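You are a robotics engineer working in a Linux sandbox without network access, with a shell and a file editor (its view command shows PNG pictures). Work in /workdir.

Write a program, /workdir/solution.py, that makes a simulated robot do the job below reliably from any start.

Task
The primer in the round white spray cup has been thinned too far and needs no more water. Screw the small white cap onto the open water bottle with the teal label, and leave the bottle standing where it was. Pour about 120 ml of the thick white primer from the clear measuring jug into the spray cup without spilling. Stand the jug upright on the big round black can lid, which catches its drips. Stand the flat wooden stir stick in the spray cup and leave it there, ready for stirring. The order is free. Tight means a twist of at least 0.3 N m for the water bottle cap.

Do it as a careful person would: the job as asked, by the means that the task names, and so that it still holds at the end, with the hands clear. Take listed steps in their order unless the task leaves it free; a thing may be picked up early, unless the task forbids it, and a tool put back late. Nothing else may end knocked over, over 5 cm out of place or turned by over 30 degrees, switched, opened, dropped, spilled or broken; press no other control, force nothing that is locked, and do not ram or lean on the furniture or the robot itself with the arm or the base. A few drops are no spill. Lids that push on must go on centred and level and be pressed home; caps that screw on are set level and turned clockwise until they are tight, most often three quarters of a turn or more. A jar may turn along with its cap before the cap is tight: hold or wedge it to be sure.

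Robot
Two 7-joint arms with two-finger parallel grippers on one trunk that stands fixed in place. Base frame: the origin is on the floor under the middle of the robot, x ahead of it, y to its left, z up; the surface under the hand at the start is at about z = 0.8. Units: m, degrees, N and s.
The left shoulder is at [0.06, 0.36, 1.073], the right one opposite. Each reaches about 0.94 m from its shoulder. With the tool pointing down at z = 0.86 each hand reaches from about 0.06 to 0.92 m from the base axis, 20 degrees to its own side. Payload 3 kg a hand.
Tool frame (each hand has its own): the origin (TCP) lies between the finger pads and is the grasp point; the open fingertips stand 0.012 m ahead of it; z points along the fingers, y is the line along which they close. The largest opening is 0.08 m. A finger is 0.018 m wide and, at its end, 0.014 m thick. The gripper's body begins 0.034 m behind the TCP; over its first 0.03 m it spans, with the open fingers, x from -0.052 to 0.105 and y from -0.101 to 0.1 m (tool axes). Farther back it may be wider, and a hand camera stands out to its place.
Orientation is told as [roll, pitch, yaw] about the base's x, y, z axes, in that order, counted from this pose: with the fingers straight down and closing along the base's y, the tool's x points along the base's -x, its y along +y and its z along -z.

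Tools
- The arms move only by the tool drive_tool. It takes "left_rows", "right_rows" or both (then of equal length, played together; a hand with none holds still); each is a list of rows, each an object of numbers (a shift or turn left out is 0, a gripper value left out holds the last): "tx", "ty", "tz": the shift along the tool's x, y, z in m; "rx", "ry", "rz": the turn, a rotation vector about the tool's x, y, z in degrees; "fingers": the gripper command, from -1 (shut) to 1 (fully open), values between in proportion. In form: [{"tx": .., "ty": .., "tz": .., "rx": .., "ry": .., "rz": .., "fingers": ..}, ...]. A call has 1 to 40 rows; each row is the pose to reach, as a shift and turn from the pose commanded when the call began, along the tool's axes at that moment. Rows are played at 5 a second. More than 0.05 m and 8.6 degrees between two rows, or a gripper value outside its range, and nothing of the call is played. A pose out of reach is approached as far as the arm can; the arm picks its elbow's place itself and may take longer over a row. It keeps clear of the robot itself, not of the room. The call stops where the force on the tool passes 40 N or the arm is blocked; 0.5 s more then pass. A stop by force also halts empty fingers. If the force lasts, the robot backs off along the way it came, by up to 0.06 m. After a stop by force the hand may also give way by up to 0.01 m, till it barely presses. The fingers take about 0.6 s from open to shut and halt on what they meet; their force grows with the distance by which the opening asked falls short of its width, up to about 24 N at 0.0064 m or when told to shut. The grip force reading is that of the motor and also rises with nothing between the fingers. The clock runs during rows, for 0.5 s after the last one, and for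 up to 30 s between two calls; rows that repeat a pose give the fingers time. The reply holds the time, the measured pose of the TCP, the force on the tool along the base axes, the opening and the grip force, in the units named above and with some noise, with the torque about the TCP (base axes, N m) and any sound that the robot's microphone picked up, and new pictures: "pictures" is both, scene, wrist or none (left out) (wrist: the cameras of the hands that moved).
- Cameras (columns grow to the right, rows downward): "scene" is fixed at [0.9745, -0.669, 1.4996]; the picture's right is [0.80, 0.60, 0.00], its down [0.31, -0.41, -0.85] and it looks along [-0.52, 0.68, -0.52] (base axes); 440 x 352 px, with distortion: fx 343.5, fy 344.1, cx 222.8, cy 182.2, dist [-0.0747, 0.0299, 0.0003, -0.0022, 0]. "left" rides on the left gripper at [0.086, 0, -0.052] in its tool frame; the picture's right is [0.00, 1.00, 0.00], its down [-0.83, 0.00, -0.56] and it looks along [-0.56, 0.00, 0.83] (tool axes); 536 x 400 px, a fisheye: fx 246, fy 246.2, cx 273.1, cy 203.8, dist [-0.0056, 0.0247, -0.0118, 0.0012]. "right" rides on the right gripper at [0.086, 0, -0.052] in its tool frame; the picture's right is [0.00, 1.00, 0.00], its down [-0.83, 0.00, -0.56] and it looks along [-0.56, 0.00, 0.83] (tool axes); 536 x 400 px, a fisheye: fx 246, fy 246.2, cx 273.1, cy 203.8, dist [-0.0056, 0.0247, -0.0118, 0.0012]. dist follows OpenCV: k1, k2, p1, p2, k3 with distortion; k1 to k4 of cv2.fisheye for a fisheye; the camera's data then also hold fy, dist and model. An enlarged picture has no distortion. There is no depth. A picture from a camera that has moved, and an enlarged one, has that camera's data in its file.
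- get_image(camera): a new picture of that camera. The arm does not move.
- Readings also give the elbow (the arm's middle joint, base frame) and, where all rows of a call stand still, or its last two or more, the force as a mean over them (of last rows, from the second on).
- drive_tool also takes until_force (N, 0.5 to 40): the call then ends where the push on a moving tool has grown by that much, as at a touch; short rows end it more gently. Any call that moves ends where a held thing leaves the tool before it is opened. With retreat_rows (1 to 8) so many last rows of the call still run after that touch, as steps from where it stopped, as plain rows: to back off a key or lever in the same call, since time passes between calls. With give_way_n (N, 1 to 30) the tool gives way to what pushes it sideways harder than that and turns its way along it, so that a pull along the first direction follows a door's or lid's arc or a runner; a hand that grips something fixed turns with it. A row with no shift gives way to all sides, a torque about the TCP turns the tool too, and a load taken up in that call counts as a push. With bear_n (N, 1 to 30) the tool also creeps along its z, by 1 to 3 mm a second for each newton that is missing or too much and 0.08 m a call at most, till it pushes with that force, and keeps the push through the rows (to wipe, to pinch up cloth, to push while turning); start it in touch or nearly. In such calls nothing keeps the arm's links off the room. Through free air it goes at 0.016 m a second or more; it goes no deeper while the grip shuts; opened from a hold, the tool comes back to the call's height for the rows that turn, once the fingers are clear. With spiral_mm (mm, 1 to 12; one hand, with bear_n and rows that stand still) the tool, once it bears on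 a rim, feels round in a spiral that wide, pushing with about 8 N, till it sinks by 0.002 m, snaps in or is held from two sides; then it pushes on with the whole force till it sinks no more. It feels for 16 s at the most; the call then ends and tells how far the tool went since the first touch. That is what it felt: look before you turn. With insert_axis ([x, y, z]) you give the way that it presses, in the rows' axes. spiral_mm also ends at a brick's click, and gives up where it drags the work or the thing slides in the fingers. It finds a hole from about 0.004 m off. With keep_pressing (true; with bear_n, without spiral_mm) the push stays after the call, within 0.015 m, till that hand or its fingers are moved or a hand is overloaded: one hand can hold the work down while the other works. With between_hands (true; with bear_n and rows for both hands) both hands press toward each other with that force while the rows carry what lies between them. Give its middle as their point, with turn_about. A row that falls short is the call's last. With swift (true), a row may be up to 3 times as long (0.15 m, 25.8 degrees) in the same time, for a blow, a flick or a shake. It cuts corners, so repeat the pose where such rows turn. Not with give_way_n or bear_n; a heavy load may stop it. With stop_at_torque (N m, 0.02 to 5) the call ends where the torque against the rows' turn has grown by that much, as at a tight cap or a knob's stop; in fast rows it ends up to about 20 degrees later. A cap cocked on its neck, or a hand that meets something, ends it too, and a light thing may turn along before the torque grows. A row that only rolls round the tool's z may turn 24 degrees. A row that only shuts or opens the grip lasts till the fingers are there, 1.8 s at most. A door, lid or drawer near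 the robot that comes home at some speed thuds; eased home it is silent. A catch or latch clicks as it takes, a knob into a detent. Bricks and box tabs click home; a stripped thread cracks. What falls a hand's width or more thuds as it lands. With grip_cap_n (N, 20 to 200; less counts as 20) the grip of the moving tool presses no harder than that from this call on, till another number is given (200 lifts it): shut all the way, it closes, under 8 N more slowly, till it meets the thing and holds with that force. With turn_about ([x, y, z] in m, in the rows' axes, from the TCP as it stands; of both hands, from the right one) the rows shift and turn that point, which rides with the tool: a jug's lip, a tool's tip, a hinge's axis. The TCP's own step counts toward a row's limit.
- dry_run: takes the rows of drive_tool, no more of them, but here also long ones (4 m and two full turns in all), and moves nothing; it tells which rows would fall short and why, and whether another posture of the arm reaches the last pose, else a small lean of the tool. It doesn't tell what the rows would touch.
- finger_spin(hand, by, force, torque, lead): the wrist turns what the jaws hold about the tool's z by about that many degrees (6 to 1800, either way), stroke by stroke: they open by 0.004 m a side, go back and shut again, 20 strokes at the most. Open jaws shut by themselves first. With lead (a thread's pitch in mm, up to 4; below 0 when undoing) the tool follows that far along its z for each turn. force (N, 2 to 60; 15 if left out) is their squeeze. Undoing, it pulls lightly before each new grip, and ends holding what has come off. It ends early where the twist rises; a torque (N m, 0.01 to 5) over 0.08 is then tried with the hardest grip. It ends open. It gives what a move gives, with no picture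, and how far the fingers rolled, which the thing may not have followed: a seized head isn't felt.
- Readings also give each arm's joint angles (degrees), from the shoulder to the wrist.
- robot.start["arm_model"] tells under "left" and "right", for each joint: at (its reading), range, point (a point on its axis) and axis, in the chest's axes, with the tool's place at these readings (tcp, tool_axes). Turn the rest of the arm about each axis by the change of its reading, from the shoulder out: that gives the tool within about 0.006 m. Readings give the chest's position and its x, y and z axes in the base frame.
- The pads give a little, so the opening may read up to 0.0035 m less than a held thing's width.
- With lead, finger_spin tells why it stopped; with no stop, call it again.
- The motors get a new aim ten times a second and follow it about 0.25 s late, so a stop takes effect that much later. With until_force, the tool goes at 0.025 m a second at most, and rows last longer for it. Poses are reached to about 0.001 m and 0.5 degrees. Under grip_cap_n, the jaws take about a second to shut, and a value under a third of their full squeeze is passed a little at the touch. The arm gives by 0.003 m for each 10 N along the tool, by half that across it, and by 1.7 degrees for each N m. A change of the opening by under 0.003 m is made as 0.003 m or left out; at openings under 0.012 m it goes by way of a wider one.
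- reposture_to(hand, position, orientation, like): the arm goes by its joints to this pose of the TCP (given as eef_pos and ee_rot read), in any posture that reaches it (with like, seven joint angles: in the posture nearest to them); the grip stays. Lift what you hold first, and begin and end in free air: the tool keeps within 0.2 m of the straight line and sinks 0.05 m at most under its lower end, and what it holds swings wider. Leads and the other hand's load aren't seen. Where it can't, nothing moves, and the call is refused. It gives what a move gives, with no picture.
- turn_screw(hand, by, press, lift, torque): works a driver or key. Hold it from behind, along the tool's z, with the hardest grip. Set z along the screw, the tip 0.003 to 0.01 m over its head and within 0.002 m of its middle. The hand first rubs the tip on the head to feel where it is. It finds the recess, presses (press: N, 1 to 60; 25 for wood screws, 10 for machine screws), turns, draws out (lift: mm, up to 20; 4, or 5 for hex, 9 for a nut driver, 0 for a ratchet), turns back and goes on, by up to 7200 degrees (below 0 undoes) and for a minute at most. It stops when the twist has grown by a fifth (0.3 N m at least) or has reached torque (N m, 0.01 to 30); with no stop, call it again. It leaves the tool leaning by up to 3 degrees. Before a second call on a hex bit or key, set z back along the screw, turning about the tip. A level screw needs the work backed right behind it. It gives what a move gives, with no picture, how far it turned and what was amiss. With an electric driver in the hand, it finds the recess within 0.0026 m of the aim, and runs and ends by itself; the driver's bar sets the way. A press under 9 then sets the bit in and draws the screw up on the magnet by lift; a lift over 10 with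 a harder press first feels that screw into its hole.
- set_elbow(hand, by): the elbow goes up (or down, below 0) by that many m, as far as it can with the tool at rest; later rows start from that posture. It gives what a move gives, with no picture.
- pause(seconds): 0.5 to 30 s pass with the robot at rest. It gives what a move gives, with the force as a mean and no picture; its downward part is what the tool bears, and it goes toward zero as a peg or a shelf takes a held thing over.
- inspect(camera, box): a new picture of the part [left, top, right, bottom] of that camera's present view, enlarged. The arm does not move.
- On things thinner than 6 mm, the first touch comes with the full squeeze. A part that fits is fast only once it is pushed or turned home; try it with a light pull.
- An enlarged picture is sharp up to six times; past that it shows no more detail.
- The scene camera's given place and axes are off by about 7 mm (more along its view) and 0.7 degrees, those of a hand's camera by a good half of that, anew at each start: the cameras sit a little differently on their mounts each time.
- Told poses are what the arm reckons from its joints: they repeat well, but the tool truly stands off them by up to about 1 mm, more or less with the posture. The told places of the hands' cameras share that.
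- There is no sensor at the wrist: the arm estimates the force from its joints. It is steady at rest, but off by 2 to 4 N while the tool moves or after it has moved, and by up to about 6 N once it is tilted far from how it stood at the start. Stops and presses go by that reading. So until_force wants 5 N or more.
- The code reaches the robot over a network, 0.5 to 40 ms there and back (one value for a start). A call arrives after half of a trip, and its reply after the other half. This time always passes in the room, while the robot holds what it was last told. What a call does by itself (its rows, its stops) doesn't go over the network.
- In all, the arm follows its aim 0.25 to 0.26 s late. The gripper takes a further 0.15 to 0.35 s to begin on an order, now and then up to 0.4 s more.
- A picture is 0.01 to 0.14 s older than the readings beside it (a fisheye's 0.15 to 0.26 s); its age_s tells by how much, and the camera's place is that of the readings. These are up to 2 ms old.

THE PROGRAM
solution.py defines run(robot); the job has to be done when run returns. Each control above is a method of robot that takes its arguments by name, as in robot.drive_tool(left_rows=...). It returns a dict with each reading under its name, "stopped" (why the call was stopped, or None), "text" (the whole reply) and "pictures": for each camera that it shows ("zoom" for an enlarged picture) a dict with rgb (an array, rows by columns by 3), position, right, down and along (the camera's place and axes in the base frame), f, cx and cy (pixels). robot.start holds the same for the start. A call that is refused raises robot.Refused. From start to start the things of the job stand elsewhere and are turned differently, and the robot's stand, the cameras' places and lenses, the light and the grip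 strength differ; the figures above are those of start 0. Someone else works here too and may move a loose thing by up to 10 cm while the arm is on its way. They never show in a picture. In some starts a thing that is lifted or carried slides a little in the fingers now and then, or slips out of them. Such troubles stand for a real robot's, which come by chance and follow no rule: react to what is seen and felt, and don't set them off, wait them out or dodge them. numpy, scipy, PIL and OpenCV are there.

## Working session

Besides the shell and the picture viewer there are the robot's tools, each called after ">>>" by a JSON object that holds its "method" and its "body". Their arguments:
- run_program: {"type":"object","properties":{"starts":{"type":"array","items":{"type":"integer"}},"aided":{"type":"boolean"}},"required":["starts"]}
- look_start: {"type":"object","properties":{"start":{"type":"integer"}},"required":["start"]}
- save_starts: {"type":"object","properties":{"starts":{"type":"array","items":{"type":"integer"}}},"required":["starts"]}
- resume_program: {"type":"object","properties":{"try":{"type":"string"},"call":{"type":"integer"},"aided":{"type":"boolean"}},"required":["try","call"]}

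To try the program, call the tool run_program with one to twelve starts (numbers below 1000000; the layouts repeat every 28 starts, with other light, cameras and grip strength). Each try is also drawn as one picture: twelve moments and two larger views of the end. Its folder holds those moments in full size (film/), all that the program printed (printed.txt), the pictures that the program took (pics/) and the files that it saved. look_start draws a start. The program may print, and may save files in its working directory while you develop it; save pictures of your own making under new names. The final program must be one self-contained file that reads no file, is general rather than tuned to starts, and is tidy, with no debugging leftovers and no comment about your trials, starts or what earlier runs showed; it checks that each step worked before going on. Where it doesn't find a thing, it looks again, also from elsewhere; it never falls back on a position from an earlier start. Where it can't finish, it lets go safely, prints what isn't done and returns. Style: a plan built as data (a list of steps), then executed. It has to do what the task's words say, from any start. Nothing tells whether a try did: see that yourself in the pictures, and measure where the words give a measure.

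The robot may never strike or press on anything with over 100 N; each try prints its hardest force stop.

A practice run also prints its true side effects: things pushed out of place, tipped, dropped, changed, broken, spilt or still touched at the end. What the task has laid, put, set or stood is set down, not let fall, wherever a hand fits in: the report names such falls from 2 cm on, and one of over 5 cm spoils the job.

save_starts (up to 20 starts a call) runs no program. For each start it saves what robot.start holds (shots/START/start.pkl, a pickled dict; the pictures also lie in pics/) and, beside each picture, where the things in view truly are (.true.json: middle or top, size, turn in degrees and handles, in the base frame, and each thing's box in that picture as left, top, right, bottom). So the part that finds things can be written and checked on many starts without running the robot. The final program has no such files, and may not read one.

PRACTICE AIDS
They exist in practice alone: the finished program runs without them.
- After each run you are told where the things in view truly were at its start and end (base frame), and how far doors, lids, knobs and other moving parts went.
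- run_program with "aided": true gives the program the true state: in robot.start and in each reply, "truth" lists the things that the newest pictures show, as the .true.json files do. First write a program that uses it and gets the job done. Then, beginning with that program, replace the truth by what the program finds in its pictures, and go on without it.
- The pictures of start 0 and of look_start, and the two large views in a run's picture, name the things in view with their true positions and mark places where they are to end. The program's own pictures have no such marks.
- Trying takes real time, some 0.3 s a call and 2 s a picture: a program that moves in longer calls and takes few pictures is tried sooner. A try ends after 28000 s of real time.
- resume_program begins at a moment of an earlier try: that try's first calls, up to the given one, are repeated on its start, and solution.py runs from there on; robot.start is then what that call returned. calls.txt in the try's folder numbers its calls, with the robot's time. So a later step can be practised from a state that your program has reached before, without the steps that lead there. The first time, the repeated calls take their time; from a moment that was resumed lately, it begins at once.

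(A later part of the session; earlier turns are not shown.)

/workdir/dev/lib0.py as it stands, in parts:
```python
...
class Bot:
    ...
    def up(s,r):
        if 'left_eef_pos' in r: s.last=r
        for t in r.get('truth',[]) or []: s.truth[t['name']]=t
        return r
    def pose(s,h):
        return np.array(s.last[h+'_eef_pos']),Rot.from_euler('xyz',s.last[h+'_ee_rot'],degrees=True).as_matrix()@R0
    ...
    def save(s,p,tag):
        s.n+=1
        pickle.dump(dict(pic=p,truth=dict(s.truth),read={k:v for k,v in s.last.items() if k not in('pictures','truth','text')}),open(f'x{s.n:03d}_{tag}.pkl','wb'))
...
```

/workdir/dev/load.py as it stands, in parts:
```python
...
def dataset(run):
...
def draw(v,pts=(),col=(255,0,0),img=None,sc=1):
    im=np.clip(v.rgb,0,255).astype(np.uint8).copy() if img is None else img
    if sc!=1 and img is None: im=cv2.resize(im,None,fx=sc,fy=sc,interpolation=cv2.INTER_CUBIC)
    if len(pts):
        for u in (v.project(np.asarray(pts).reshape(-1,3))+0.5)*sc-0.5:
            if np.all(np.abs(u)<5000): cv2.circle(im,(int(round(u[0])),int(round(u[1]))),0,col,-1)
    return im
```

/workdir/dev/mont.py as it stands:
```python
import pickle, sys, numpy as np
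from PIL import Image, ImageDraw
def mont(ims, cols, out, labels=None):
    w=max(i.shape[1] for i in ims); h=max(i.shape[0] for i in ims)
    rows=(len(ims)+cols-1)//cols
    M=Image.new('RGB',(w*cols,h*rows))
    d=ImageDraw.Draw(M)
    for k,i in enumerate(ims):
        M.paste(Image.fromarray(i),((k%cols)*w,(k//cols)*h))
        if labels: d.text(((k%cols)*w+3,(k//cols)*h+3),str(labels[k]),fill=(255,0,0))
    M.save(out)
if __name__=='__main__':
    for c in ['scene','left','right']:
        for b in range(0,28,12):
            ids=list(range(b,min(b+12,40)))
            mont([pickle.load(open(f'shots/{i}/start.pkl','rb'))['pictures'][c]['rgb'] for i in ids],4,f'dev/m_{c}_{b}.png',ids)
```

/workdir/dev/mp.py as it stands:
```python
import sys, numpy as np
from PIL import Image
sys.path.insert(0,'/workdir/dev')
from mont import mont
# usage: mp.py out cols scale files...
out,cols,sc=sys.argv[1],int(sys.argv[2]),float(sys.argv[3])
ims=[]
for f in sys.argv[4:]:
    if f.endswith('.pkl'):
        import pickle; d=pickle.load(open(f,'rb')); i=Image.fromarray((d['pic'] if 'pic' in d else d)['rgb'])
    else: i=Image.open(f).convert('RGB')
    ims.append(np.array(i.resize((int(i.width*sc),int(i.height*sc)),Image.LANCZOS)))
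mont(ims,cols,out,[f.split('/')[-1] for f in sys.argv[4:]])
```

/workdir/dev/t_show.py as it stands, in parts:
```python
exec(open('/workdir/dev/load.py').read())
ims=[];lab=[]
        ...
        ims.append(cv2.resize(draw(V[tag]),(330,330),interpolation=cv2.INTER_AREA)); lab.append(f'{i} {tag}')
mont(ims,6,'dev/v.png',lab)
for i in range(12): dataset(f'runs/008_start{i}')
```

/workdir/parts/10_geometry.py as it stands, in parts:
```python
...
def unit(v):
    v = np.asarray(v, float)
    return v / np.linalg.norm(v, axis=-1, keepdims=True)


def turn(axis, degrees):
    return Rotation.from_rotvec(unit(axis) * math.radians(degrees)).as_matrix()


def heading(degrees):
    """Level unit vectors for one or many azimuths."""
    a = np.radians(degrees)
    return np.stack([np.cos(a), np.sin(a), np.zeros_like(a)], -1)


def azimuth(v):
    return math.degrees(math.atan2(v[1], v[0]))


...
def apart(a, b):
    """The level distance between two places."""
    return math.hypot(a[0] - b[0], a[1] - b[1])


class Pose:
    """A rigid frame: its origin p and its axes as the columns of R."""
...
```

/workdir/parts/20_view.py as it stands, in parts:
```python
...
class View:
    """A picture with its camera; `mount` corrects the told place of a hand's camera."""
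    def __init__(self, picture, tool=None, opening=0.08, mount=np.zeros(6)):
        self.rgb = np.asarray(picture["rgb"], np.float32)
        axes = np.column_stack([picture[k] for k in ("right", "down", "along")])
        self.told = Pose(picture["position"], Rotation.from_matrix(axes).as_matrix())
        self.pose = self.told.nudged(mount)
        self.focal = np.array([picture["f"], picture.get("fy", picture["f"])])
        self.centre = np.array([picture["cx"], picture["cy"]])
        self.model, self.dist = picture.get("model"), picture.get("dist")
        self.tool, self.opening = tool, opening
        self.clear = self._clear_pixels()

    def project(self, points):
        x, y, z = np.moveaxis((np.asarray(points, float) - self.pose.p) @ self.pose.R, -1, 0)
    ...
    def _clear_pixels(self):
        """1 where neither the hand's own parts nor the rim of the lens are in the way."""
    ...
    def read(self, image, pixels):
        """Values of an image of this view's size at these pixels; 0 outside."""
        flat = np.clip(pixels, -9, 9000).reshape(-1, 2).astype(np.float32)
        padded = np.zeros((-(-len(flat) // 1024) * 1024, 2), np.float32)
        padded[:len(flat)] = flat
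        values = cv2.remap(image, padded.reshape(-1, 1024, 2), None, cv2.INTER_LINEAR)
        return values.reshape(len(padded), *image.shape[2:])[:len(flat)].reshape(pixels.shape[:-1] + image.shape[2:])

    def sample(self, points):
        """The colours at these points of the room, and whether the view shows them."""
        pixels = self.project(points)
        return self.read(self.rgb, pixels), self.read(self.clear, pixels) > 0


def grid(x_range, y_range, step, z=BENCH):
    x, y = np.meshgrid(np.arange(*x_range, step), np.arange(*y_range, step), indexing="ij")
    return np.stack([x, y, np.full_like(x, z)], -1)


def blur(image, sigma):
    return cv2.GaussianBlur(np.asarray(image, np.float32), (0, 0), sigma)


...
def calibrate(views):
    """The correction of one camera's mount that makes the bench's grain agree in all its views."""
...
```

>>> {"method": "run_program", "body": {"starts": [4], "aided": true}}

```text
start 4: the program ran to its end; ended at 64 s after 33 calls; force stops 0; side effects: none; picture: runs/009_start4/film.png
truly, at the start (base frame, m): water bottle middle [0.348, -0.12, 0.899], turned 93.0 degrees; measuring jug middle [0.41, 0.065, 0.872], turned -90.0 degrees; spray cup middle [0.694, -0.124, 0.86], turned -146.0 degrees; primer can lid middle [0.38, 0.28, 0.804], turned -90.0 degrees; stir stick middle [0.282, -0.196, 0.802], turned 87.0 degrees; water bottle cap middle [0.37, -0.25, 0.805], turned -90.0 degrees
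truly, at the end (base frame, m): water bottle middle [0.349, -0.117, 0.899], turned 167.0 degrees; measuring jug middle [0.41, 0.065, 0.872], turned -90.0 degrees; spray cup middle [0.694, -0.124, 0.86], turned -146.0 degrees; primer can lid middle [0.38, 0.28, 0.804], turned -90.0 degrees; stir stick middle [0.282, -0.196, 0.802], turned 87.0 degrees; water bottle cap middle [0.349, -0.117, 0.997], turned 129.0 degrees
9, -20.9, 173.8, 90.3, 84.2, 44.9]
    closed 19.9 [0.3701, -0.2504, 0.8138] [-0.2, 0.0, 60.1] F [1.4, 1.0, 0.0] T [-0.17, 0.17, 0.04] w 0.0293 None
above [('bottle', [0.348, -0.12, 0.899], 93.0, 0, [0.8, 0.999]), ('bottle cap', [0.348, -0.12, 1.01], -61.0, 0, [1.005, 1.015])]
STOP stopped in row 7 (right hand): the force on the tool changed by as much as was asked; the commanded pose now lies on the row's line, as far along as the tool got
short right 0.0125 0.1 [28.8, -26.1, 11.1, 154.9, 6.4, 50.9, -55.0]
    touch 26.2 [0.3485, -0.1199, 1.0075] [0.0, -0.1, 89.7] F [2.6, -1.1, 1.5] T [-0.03, 0.34, 0.05] w 0.0293 stopped in row 7 (right hand): the force on the tool changed by as much as was asked; the commanded pose now lies on the row's line, as far along as the tool got
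touch [('bottle', [0.348, -0.119, 0.9], 92.0, 0, [0.8, 0.999]), ('bottle cap', [0.348, -0.119, 0.999], -61.0, 0, [0.994, 1.005])]
    turn 28.2 [0.3484, -0.1195, 1.0067] [0.1, -0.1, 34.0] F [1.2, 3.2, 4.7] T [-0.26, 0.07, 0.03] w 0.0293 None
turn0 [('bottle', [0.349, -0.119, 0.9], 88.0, 0, [0.8, 0.999]), ('bottle cap', [0.349, -0.119, 0.999], -119.0, 0, [0.993, 1.004])]
    turn 30.2 [0.3486, -0.1196, 1.0062] [0.4, -0.1, -21.9] F [1.9, 3.5, 9.0] T [-0.15, 0.35, 0.1] w 0.0293 None
turn1 [('bottle', [0.349, -0.119, 0.9], 88.0, 1, [0.8, 1.0]), ('bottle cap', [0.349, -0.12, 0.998], -176.0, 0, [0.993, 1.004])]
    turn 32.2 [0.3493, -0.1198, 1.0055] [0.2, 0.2, -78.1] F [0.9, 0.8, 6.0] T [-0.08, 0.03, 0.21] w 0.0293 None
turn2 [('bottle', [0.349, -0.12, 0.9], 88.0, 1, [0.8, 1.0]), ('bottle cap', [0.349, -0.121, 0.998], 128.0, 1, [0.992, 1.004])]
clock: 61.0
left_eef_pos: [0.3527, 0.2022, 1.1283]
left_ee_rot: [176.2, 80.5, -83.1]
left_ft_force: [4.5, -2.0, -6.0]
left_mean force: [4.36, -2.03, -6.03]
left_ft_torque: [-0.91, -0.09, -0.32]
left_width: 0.0802
left_grasp_force: 0.0
left_joint angles: [9.6, -40.9, -20.8, 173.8, 90.2, 84.2, 45.0]
left_elbow: [-0.082, 0.4139, 1.3619]
right_eef_pos: [0.3496, -0.1198, 1.0052]
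right_ee_rot: [0.0, 0.3, -77.7]
right_ft_force: [-0.1, 0.2, -1.1]
right_mean force: [0.28, 0.08, -0.74]
right_ft_torque: [-0.11, 0.05, 0.01]
right_width: 0.0452
right_grasp_force: 0.0
right_joint angles: [-1.5, -32.9, 41.4,
spin [('bottle', [0.349, -0.117, 0.899], 167.0, 0, [0.8, 0.999]), ('bottle cap', [0.349, -0.117, 0.997], 129.0, 0, [0.992, 1.002])]
end [('bottle', [0.349, -0.117, 0.899], 167.0, 0, [0.8, 0.999]), ('bottle cap', [0.349, -0.117, 0.997], 129.0, 0, [0.992, 1.002])]
```

```bash
cd /workdir; grep -n -i -E "roll|stop|sound" runs/009_start4/printed.txt | cut -c1-200 | tail -3; head -4 runs/009_start4/printed.txt | cut -c1-200; cat > dev/t_hand.py <<'E'
exec(open('/workdir/dev/load.py').read())
ims=[]
for f,ax in (('x002_hand0',0),('x003_hand90',1)):
    d=pickle.load(open(f'runs/009_start4/{f}.pkl','rb')); v=View(d['pic']); r=d['read']
    T=Pose(r['right_eef_pos'],Rotation.from_euler('xyz',r['right_ee_rot'],degrees=True).as_matrix()@DOWN)
    zz,aa=np.meshgrid(np.arange(-0.28,0.03,0.0005),np.arange(-0.13,0.13,0.0005),indexing='ij')
    P=np.zeros(zz.shape+(3,)); P[...,ax]=aa; P[...,2]=zz
    im=v.sample(T@P)[0].astype(np.uint8).copy()
    for a in np.arange(-0.12,0.13,0.02):
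        u=int(round((a+0.13)/0.0005)); im[::4,u]=(255,0,0); cv2.putText(im,'%d'%round(a*100),(u+2,10),0,0.35,(255,255,0))
    for a in np.arange(-0.28,0.03,0.02):
        u=int(round((a+0.28)/0.0005)); im[u,::4]=(255,0,0); cv2.putText(im,'%d'%round(a*100),(2,u-2),0,0.35,(255,255,0))
    ims.append(im)
ims.append(pickle.load(open(glob.glob('runs/009_start4/x*aboveown.pkl')[0],'rb'))['pic']['rgb'])
mont(ims,3,'dev/v.png')
E
python3 dev/t_hand.py; python3 dev/mp.py dev/v2.png 4 0.6 runs/009_start4/x*{above,touch,turn2,end}.pkl
```

```text
6:STOP stopped in row 7 (right hand): the force on the tool changed by as much as was asked; the commanded pose now lies on the row's line, as far along as the tool got
8:    touch 26.2 [0.3485, -0.1199, 1.0075] [0.0, -0.1, 89.7] F [2.6, -1.1, 1.5] T [-0.03, 0.34, 0.05] w 0.0293 stopped in row 7 (right hand): the force on the tool changed by as much as was asked; the
[0.4494, -0.1494, 1.1504] [0.0, -0.1, 0.1]
[0.4502, -0.1502, 1.1502] [-0.1, 0.0, 89.8]
short left 0.1661 13.4 [9.7, -40.9, -20.9, 173.8, 90.3, 84.2, 44.9]
    closed 19.9 [0.3701, -0.2504, 0.8138] [-0.2, 0.0, 60.1] F [1.4, 1.0, 0.0] T [-0.17, 0.17, 0.04] w 0.0293 None
```

View /workdir/dev/v.png

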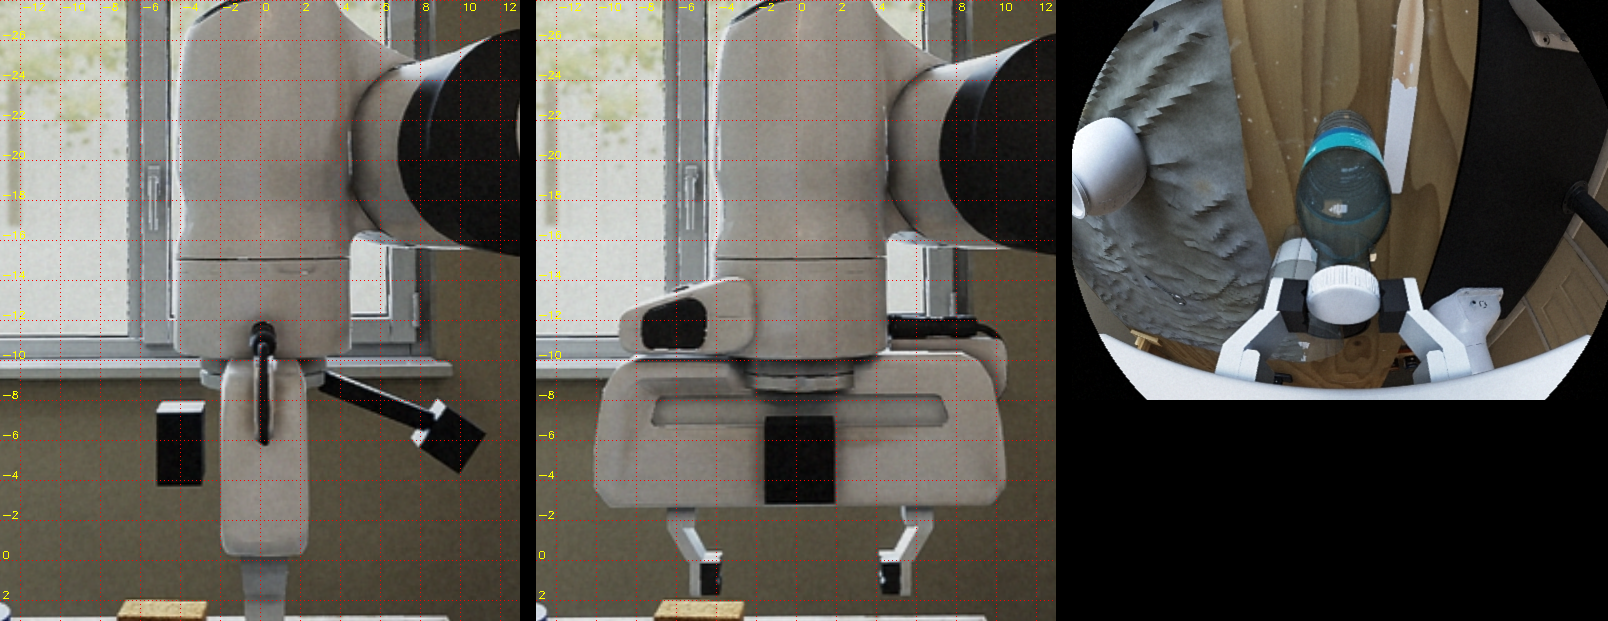

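View /workdir/dev/v2.png

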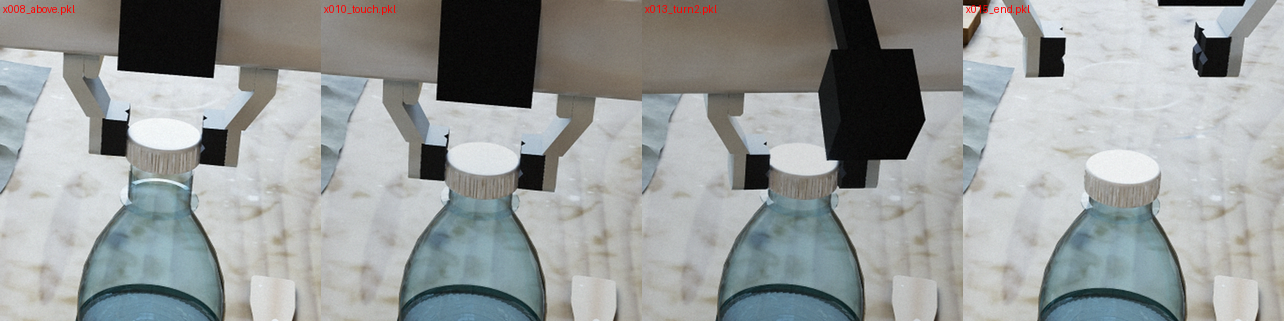

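```bash
cd /workdir
cat > dev/t_prof.py <<'E'
exec(open('/workdir/dev/load.py').read())
def rect(v,T,ar,zr,step):
    zz,aa=np.meshgrid(np.arange(zr[1],zr[0],-step),np.arange(*ar,step),indexing='ij')
    P=np.zeros(zz.shape+(3,)); P[...,0]=aa; P[...,2]=zz
    im=np.clip(v.sample(T@P)[0],0,255).astype(np.uint8).copy()
    for a in np.arange(np.ceil(ar[0]*100)/100,ar[1]-1e-6,0.01):
        u=int(round((a-ar[0])/step)); im[::5,u]=(255,0,0); cv2.putText(im,'%d'%round(a*100),(u+2,10),0,0.33,(255,255,0))
    for a in np.arange(np.ceil(zr[0]*100)/100,zr[1],0.01):
        u=min(int(round((zr[1]-a)/step)),len(im)-1); im[u,::5]=(255,0,0); cv2.putText(im,'%d'%round(a*100),(2,u-2),0,0.33,(255,255,0))
    return im
m1=pickle.load(open('runs/008_start1/mount.pkl','rb')); m5=pickle.load(open('runs/008_start5/mount.pkl','rb'))
ims=[]
d=pickle.load(open('runs/004_start1/x014_botsidez.pkl','rb')); v=View(d['pic'],mount=m1['right']); c=np.array([0.454,-0.36,0.8])
ims.append(rect(v,Pose(c,turn(Z,azimuth(c-v.pose.p)-90)),(-0.045,0.045),(-0.005,0.21),0.00033))
d=pickle.load(open('runs/007_start5/x006_th54.pkl','rb')); v=View(d['pic'],mount=m5['right']); c=np.array([0.611,-0.016,0.8])
ims.append(rect(v,Pose(c,turn(Z,azimuth(c-v.pose.p)-90)),(-0.08,0.08),(-0.005,0.15),0.00033))
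t=d['truth']['measuring jug']; R=turn(Z,200)@turn(Y,53.4); T=Pose(t['centre'],R)@Pose([0.0145,0,-0.0725])
ims.append(rect(v,T,(-0.115,0.085),(-0.015,0.17),0.0003))
M=np.zeros((max(i.shape[0] for i in ims),sum(i.shape[1] for i in ims),3),np.uint8); x=0
for i in ims: M[:i.shape[0],x:x+i.shape[1]]=i; x+=i.shape[1]
Image.fromarray(M).save('dev/v.png')
E
python3 dev/t_prof.py
```

```text
(no output)
```

View /workdir/dev/v.png

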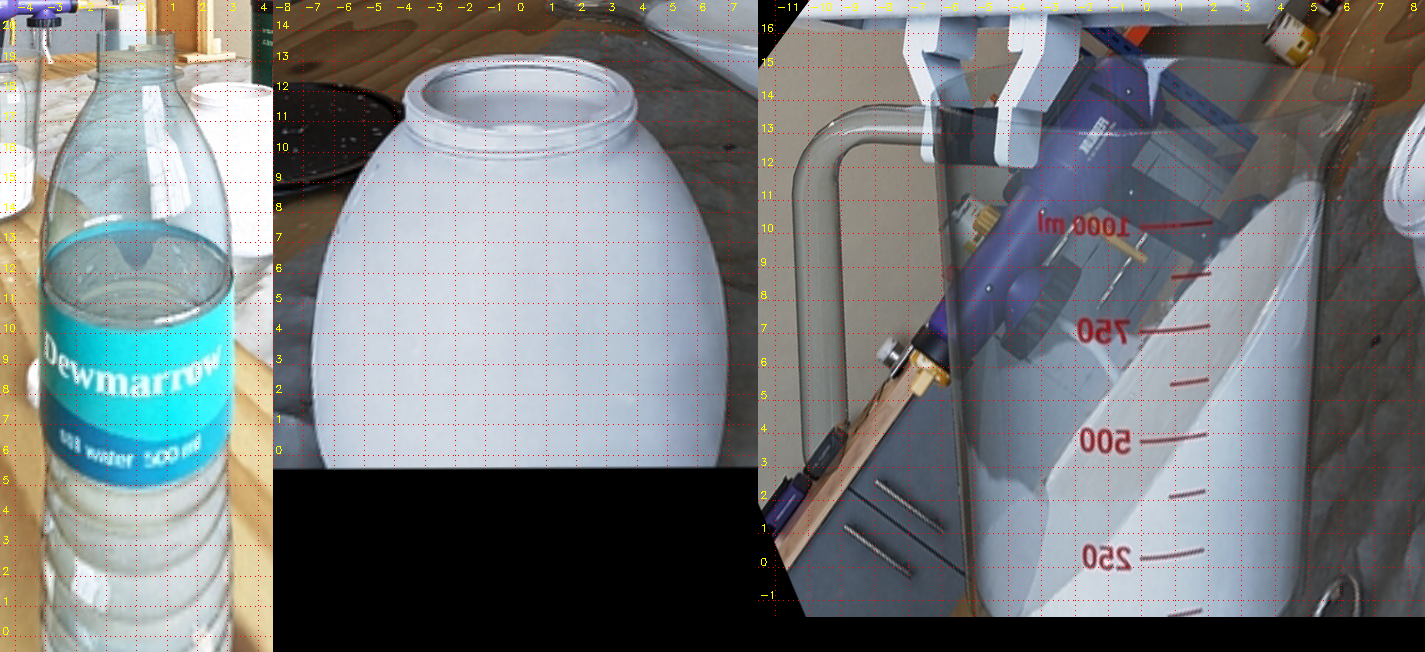

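```bash
cd /workdir; cat > parts/30_find.py <<'E'

# ----------------------------------------------------------------------------- finding things

# Round things as (radius, height) along their outside, from the foot up.
PROFILES = {
    "cup": [(0.048, 0.001), (0.056, 0.008), (0.0612, 0.018), (0.0643, 0.030), (0.0655, 0.044), (0.0645, 0.058),
            (0.0614, 0.072), (0.0560, 0.086), (0.0485, 0.099), (0.0385, 0.119)],
    "bottle": [(0.027, 0.0), (0.0305, 0.008), (0.031, 0.075), (0.031, 0.125), (0.0295, 0.14), (0.0255, 0.158),
               (0.0165, 0.184), (0.015, 0.202)],
    "primer": [(0.044, 0.003), (0.049, 0.05)],
    "jug": [(0.047, 0.0), (0.06, 0.145)],
    "can": [(0.083, 0.0), (0.084, 0.188)],
    "lid": [(0.084, 0.0), (0.084, 0.007)],
    "cap": [(0.015, 0.0), (0.015, 0.01)],
}
CUP_MOUTH, CUP_TOP = 0.0335, BENCH + 0.120
BOTTLE_TOP = BENCH + 0.199
STICK_LENGTH = 0.305
# Half the stick's width along its length, from the painted paddle's tip to the grip's end.
STICK_WIDTHS = [(0.0, 0.014), (0.205, 0.014), (0.225, 0.012), (0.245, 0.010), (0.26, 0.010), (0.28, 0.012),
                (0.305, 0.014)]
WORK_AREA = ((0.12, 1.02), (-0.62, 0.6))


def silhouette(eye, feet, profile, count):
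    """The outlines, seen from `eye`, of a round thing that stands at each of `feet`."""
    r, z = np.transpose(profile)
    feet = np.asarray(feet, float)[..., None, :]
    sight = feet + z.mean() * Z - eye
    distance = np.linalg.norm(sight, axis=-1, keepdims=True)
    sight = sight / distance
    across = unit(np.cross(sight, Z) + 1e-9 * X)
    a = np.radians((np.arange(count) + 0.5) * 360 / count)[:, None]
    around = across * np.cos(a) + np.cross(sight, across) * np.sin(a)
    spread = 0.0
    for _ in range(3):
        normal = around - spread * sight
        level = np.hypot(normal[..., :1], normal[..., 1:2]) + 1e-9
        reach = level * r + normal[..., 2:] * (z - z.mean())
        spread = reach.max(-1, keepdims=True) / distance
    best = reach.argmax(-1)[..., None]
    return feet + normal / level * r[best] * (X + Y) + z[best] * Z


def circle(centre, radius, count=72):
    return np.asarray(centre, float)[..., None, :] + radius * heading(np.arange(count) * 360 / count)


def edge_steps(view, outline, reach, parts=1, closed=True):
    """Log colours just inside and just outside an outline, and the visible length (px) of each piece."""
    pixels = view.project(outline)
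    edge = np.roll(pixels, -1, -2) - pixels
    sense = np.sign((pixels[..., 0] * edge[..., 1] - pixels[..., 1] * edge[..., 0]).sum(-1))
    if not closed:
        pixels, edge = pixels[..., :-1, :], edge[..., :-1, :]
    length = np.linalg.norm(edge, axis=-1) + 1e-9
    out = np.stack([edge[..., 1], -edge[..., 0]], -1) * (sense[..., None] / length)[..., None]
    shares = (np.arange(parts) + 0.5) / parts
    middle = np.concatenate([pixels + s * edge for s in shares], -2)
    out, length = np.concatenate([out] * parts, -2), np.concatenate([length] * parts, -1)
    tones = view.tones(reach)
    seen = view.read(view.clear, middle) > 0
    return view.read(tones, middle - reach * out), view.read(tones, middle + reach * out), length * seen, length


def teal(tone):
    return (tone[..., 1] + tone[..., 2]) / 2 - tone[..., 0]


def whiter(inside, outside):
    neutral = np.exp(-(np.ptp(inside, axis=-1) / 0.45) ** 2)
    return np.tanh((inside - outside)[..., 1:].mean(-1) / 0.25) * neutral


def darker(inside, outside):
    return np.tanh((outside - inside).mean(-1) / 0.7)


def bluer(inside, outside):
    return np.tanh((teal(inside) - teal(outside)) / 0.3)


def greener(inside, outside):
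    return darker(inside, outside) * (0.5 + 0.5 * np.tanh((inside[..., 1] - inside[..., 0]) / 0.15))


CUES = {"cup": whiter, "primer": whiter, "cap": whiter, "lid": darker, "bottle": bluer, "can": greener}


def evidence(views, outline_in, cue, reach, parts=1):
    """How well (-1 to 1) an outline stands out, over the views that show it."""
    total = weight = 0.0
    for view in views:
        inside, outside, seen, length = edge_steps(view, outline_in(view), reach, parts)
        size = np.minimum(length.sum(-1) / parts / 100, 1.5) / length.sum(-1)
        total = total + (cue(inside, outside) * seen).sum(-1) * size
        weight = weight + seen.sum(-1) * size
    return total / (weight + 0.12 * len(views) ** 0.5)


def climb(score, start, steps, tolerance=0.03):
    """The parameters near `start` at which the score peaks, and the score there."""
    start, steps = np.asarray(start, float), np.asarray(steps, float)
    simplex = np.vstack([np.zeros(len(start)), np.eye(len(start))])
    best = optimize.minimize(lambda v: -score(start + v * steps), simplex[0], method="Nelder-Mead",
                             options={"initial_simplex": simplex, "xatol": tolerance, "fatol": 1e-3})
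    return start + best.x * steps, -best.fun


def peaks(scores, places, count, spacing):
    """The best few places that lie at least `spacing` apart."""
    scores, places, found = scores.ravel().copy(), places.reshape(-1, 3), []
    for _ in range(count):
        found.append(places[scores.argmax()])
        scores[np.linalg.norm(places - found[-1], axis=1) < spacing] = -np.inf
    return found


def spot(views, name, area=WORK_AREA, taken=()):
    """The foot of a round thing within an area and its evidence; `taken` lists (place, radius) to leave out."""
    profile, cue = PROFILES[name], CUES[name]
    small, parts = name == "cap", 3 if name in ("bottle", "can") else 1
    step = 0.005 if small else 0.01
    scale = max(1.0, min(v.focal[0] for v in views) / 250)

    def score(feet, count, reach, parts):
        return evidence(views, lambda v: silhouette(v.pose.p, feet, profile, count), cue, reach * scale, parts)

    feet = grid(*area, step)
    scores = score(feet, 6 if small else 12, 2.5 if small else 3.5, 1)
    for place, radius in taken:
        scores[np.hypot(*np.moveaxis((feet - place)[..., :2], -1, 0)) < radius] = -1
    tries = [climb(lambda xy: score(at(xy, BENCH), 36, 2.0, parts), foot[:2], [step / 2] * 2, 0.1)
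             for foot in peaks(scores, feet, 4, 0.03)]
    xy, strength = max(tries, key=lambda t: t[1])
    return at(xy, BENCH), strength, sorted(t[1] for t in tries)[-2]

E
python3 - <<'E'
s=open('/workdir/parts/20_view.py').read()
s=s.replace('''        self.clear = self._clear_pixels()
''','''        self.clear = self._clear_pixels()
        self._tones = {}
''')
s=s.replace('''    def sample(self, points):''','''    def tones(self, reach):
        """Log colours, smoothed for comparing pixels that lie `reach` to each side of an edge."""
        if reach not in self._tones:
            self._tones[reach] = np.log(blur(self.rgb, 0.4 * reach) + 15)
        return self._tones[reach]

    def sample(self, points):''')
open('/workdir/parts/20_view.py','w').write(s)
E
cat > dev/t_spot.py <<'E'
exec(open('/workdir/dev/load.py').read())
NM={'cup':'spray cup','primer':'measuring jug','cap':'water bottle cap','lid':'primer can lid','bottle':'water bottle','can':'primer can'}
def tpos(T,n):
    if NM[n] not in T: return None
    t=T[NM[n]]; c=np.array(t['centre'])
    return c-0.0145*heading(t['yaw']) if n=='primer' else c
if __name__=='__main__':
  for i in range(12):
    V,T=dataset(f'runs/008_start{i}'); vs=[v for k,v in V.items() if k.startswith('survey')]
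    out=[]; t0=time.time()
    for n in NM:
        p,s,s2=spot(vs,n,WORK_AREA if n!='can' else ((0.5,1.3),(-0.6,0.6))); t=tpos(T,n)
        out.append('%s %s %.2f/%.2f'%(n,'%.0f'%(1000*apart(p,t)) if t is not None else np.round(p[:2],2),s,s2))
    print(i,' | '.join(out),'%.0fs'%(time.time()-t0))
E
python3 dev/t_spot.py
```

```text
0 cup 4 0.60/0.30 | primer 8 0.62/0.40 | cap 5 0.66/0.65 | lid 1 0.68/0.67 | bottle 1 0.49/0.20 | can 6 0.39/0.39 5s
1 cup 2 0.62/0.30 | primer 2 0.78/0.31 | cap 5 0.74/0.69 | lid 2 0.70/0.70 | bottle 1 0.40/0.40 | can [0.98 0.03] 0.30/0.30 5s
2 cup 3 0.52/0.36 | primer 2 0.77/0.40 | cap 118 0.67/0.57 | lid 5 0.64/0.64 | bottle 1 0.55/0.21 | can [1.01 0.21] 0.40/0.40 5s
3 cup 1 0.75/0.28 | primer 2 0.76/0.46 | cap 188 0.70/0.67 | lid 4 0.60/0.60 | bottle 2 0.49/0.49 | can [1.11 0.04] 0.18/0.16 5s
4 cup 2 0.67/0.36 | primer 1 0.82/0.45 | cap 6 0.65/0.55 | lid 2 0.62/0.62 | bottle 2 0.57/0.57 | can [ 1.15 -0.08] 0.30/0.14 5s
5 cup 2 0.69/0.30 | primer 0 0.80/0.32 | cap 400 0.72/0.66 | lid 1 0.71/0.71 | bottle 1 0.53/0.17 | can [ 0.96 -0.17] 0.33/0.17 5s
6 cup 2 0.67/0.30 | primer 1 0.79/0.40 | cap 4 0.76/0.70 | lid 2 0.58/0.18 | bottle 2 0.53/0.53 | can [ 1.18 -0.02] 0.32/0.28 5s
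7 cup 2 0.73/0.28 | primer 2 0.77/0.44 | cap 236 0.62/0.61 | lid 1 0.70/0.39 | bottle 2 0.51/0.23 | can 15 0.34/0.16 5s
8 cup 2 0.63/0.29 | primer 4 0.62/0.62 | cap 4 0.80/0.67 | lid 1 0.70/0.70 | bottle 2 0.59/0.59 | can [1.03 0.07] 0.32/0.32 5s
9 cup 2 0.70/0.30 | primer 3 0.74/0.43 | cap 5 0.84/0.69 | lid 3 0.63/0.40 | bottle 2 0.50/0.50 | can 5 0.35/0.35 5s
10 cup 1 0.76/0.29 | primer 1 0.79/0.35 | cap 116 0.63/0.57 | lid 2 0.67/0.38 | bottle 2 0.52/0.23 | can [ 1.01 -0.12] 0.30/0.17 5s
11 cup 2 0.57/0.29 | primer 2 0.75/0.30 | cap 4 0.65/0.62 | lid 2 0.72/0.72 | bottle 1 0.54/0.19 | can [0.98 0.11] 0.17/0.17 5s
```

```bash
cd /workdir; cat > dev/t_jug.py <<'E'
exec(open('/workdir/dev/t_spot.py').read().split("if __name__")[0])
lin=lambda i,o:np.clip((i-o)[...,1:].mean(-1),-0.1,0.8)
acc=0; acc2=0; res=[]
for i in range(12):
    V,T=dataset(f'runs/008_start{i}'); c=tpos(T,'primer'); yaw=T['measuring jug']['yaw']
    a,b=V['jug_z'],V['jug2_z']
    def sc(p):
        ring=circle([p[0],p[1],0.8+p[2]],p[3],120)
        far=ring[np.r_[95:120,0:25]]
        i1,o1,s1,_=edge_steps(b,far,2.0,closed=False)
        return evidence([a],lambda v:ring,lin,2.0)+0.5*(lin(i1,o1)*s1).sum()/s1.sum()
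    best=max((climb(sc,[c[0],c[1],h,r],[.001,.001,.002,.001],0.01) for h in (0.035,0.045,0.055) for r in(0.047,0.049)),key=lambda t:t[1])
    p=best[0]; print(i,np.round((p[:2]-c[:2])*1000,1),p[2:],round(best[1],2)); res.append(p[2:])
    P=grid((-0.12,0.09),(-0.075,0.075),0.00025,0.145); J=Pose(at(p,0.8),turn(Z,yaw+180))
    im=a.sample(J@P)[0]; acc=acc+im/12
res=np.array(res); print(np.polyfit(res[:,0],res[:,1],1))
im=np.clip((acc.transpose(1,0,2)-60)*1.7,0,255).astype(np.uint8).copy()
for x in np.arange(-0.12,0.09,0.01):
    u=int(round((x+0.12)/0.00025)); im[::8,u]=(255,0,0); cv2.putText(im,'%d'%round(x*100),(u+2,10),0,0.33,(255,255,0))
for y in np.arange(-0.07,0.075,0.01):
    u=int(round((y+0.075)/0.00025)); im[u,::8]=(255,0,0); cv2.putText(im,'%d'%round(y*100),(2,u-2),0,0.33,(255,255,0))
Image.fromarray(im).save('dev/v.png')
E
python3 dev/t_jug.py
```

```text
0 [-0.2  0.6] [0.0545 0.0516] 0.56
1 [0.7 0. ] [0.0434 0.0511] 0.62
2 [0.2 2.2] [0.0487 0.0515] 0.7
3 [1.6 1.7] [0.0449 0.0514] 0.63
4 [0.8 2. ] [0.0476 0.0516] 0.59
5 [ 0.5 -0.7] [0.0465 0.0515] 0.64
6 [0.2 1.6] [0.0439 0.0512] 0.69
7 [0.1 0.9] [0.0463 0.051 ] 0.71
8 [0.2 0.4] [0.0548 0.0516] 0.49
9 [-0.4  2.1] [0.0417 0.051 ] 0.75
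10 [1.1 1.1] [0.0492 0.0511] 0.56
11 [0.8 1.3] [0.0451 0.0511] 0.67
[0.0407 0.0494]
```

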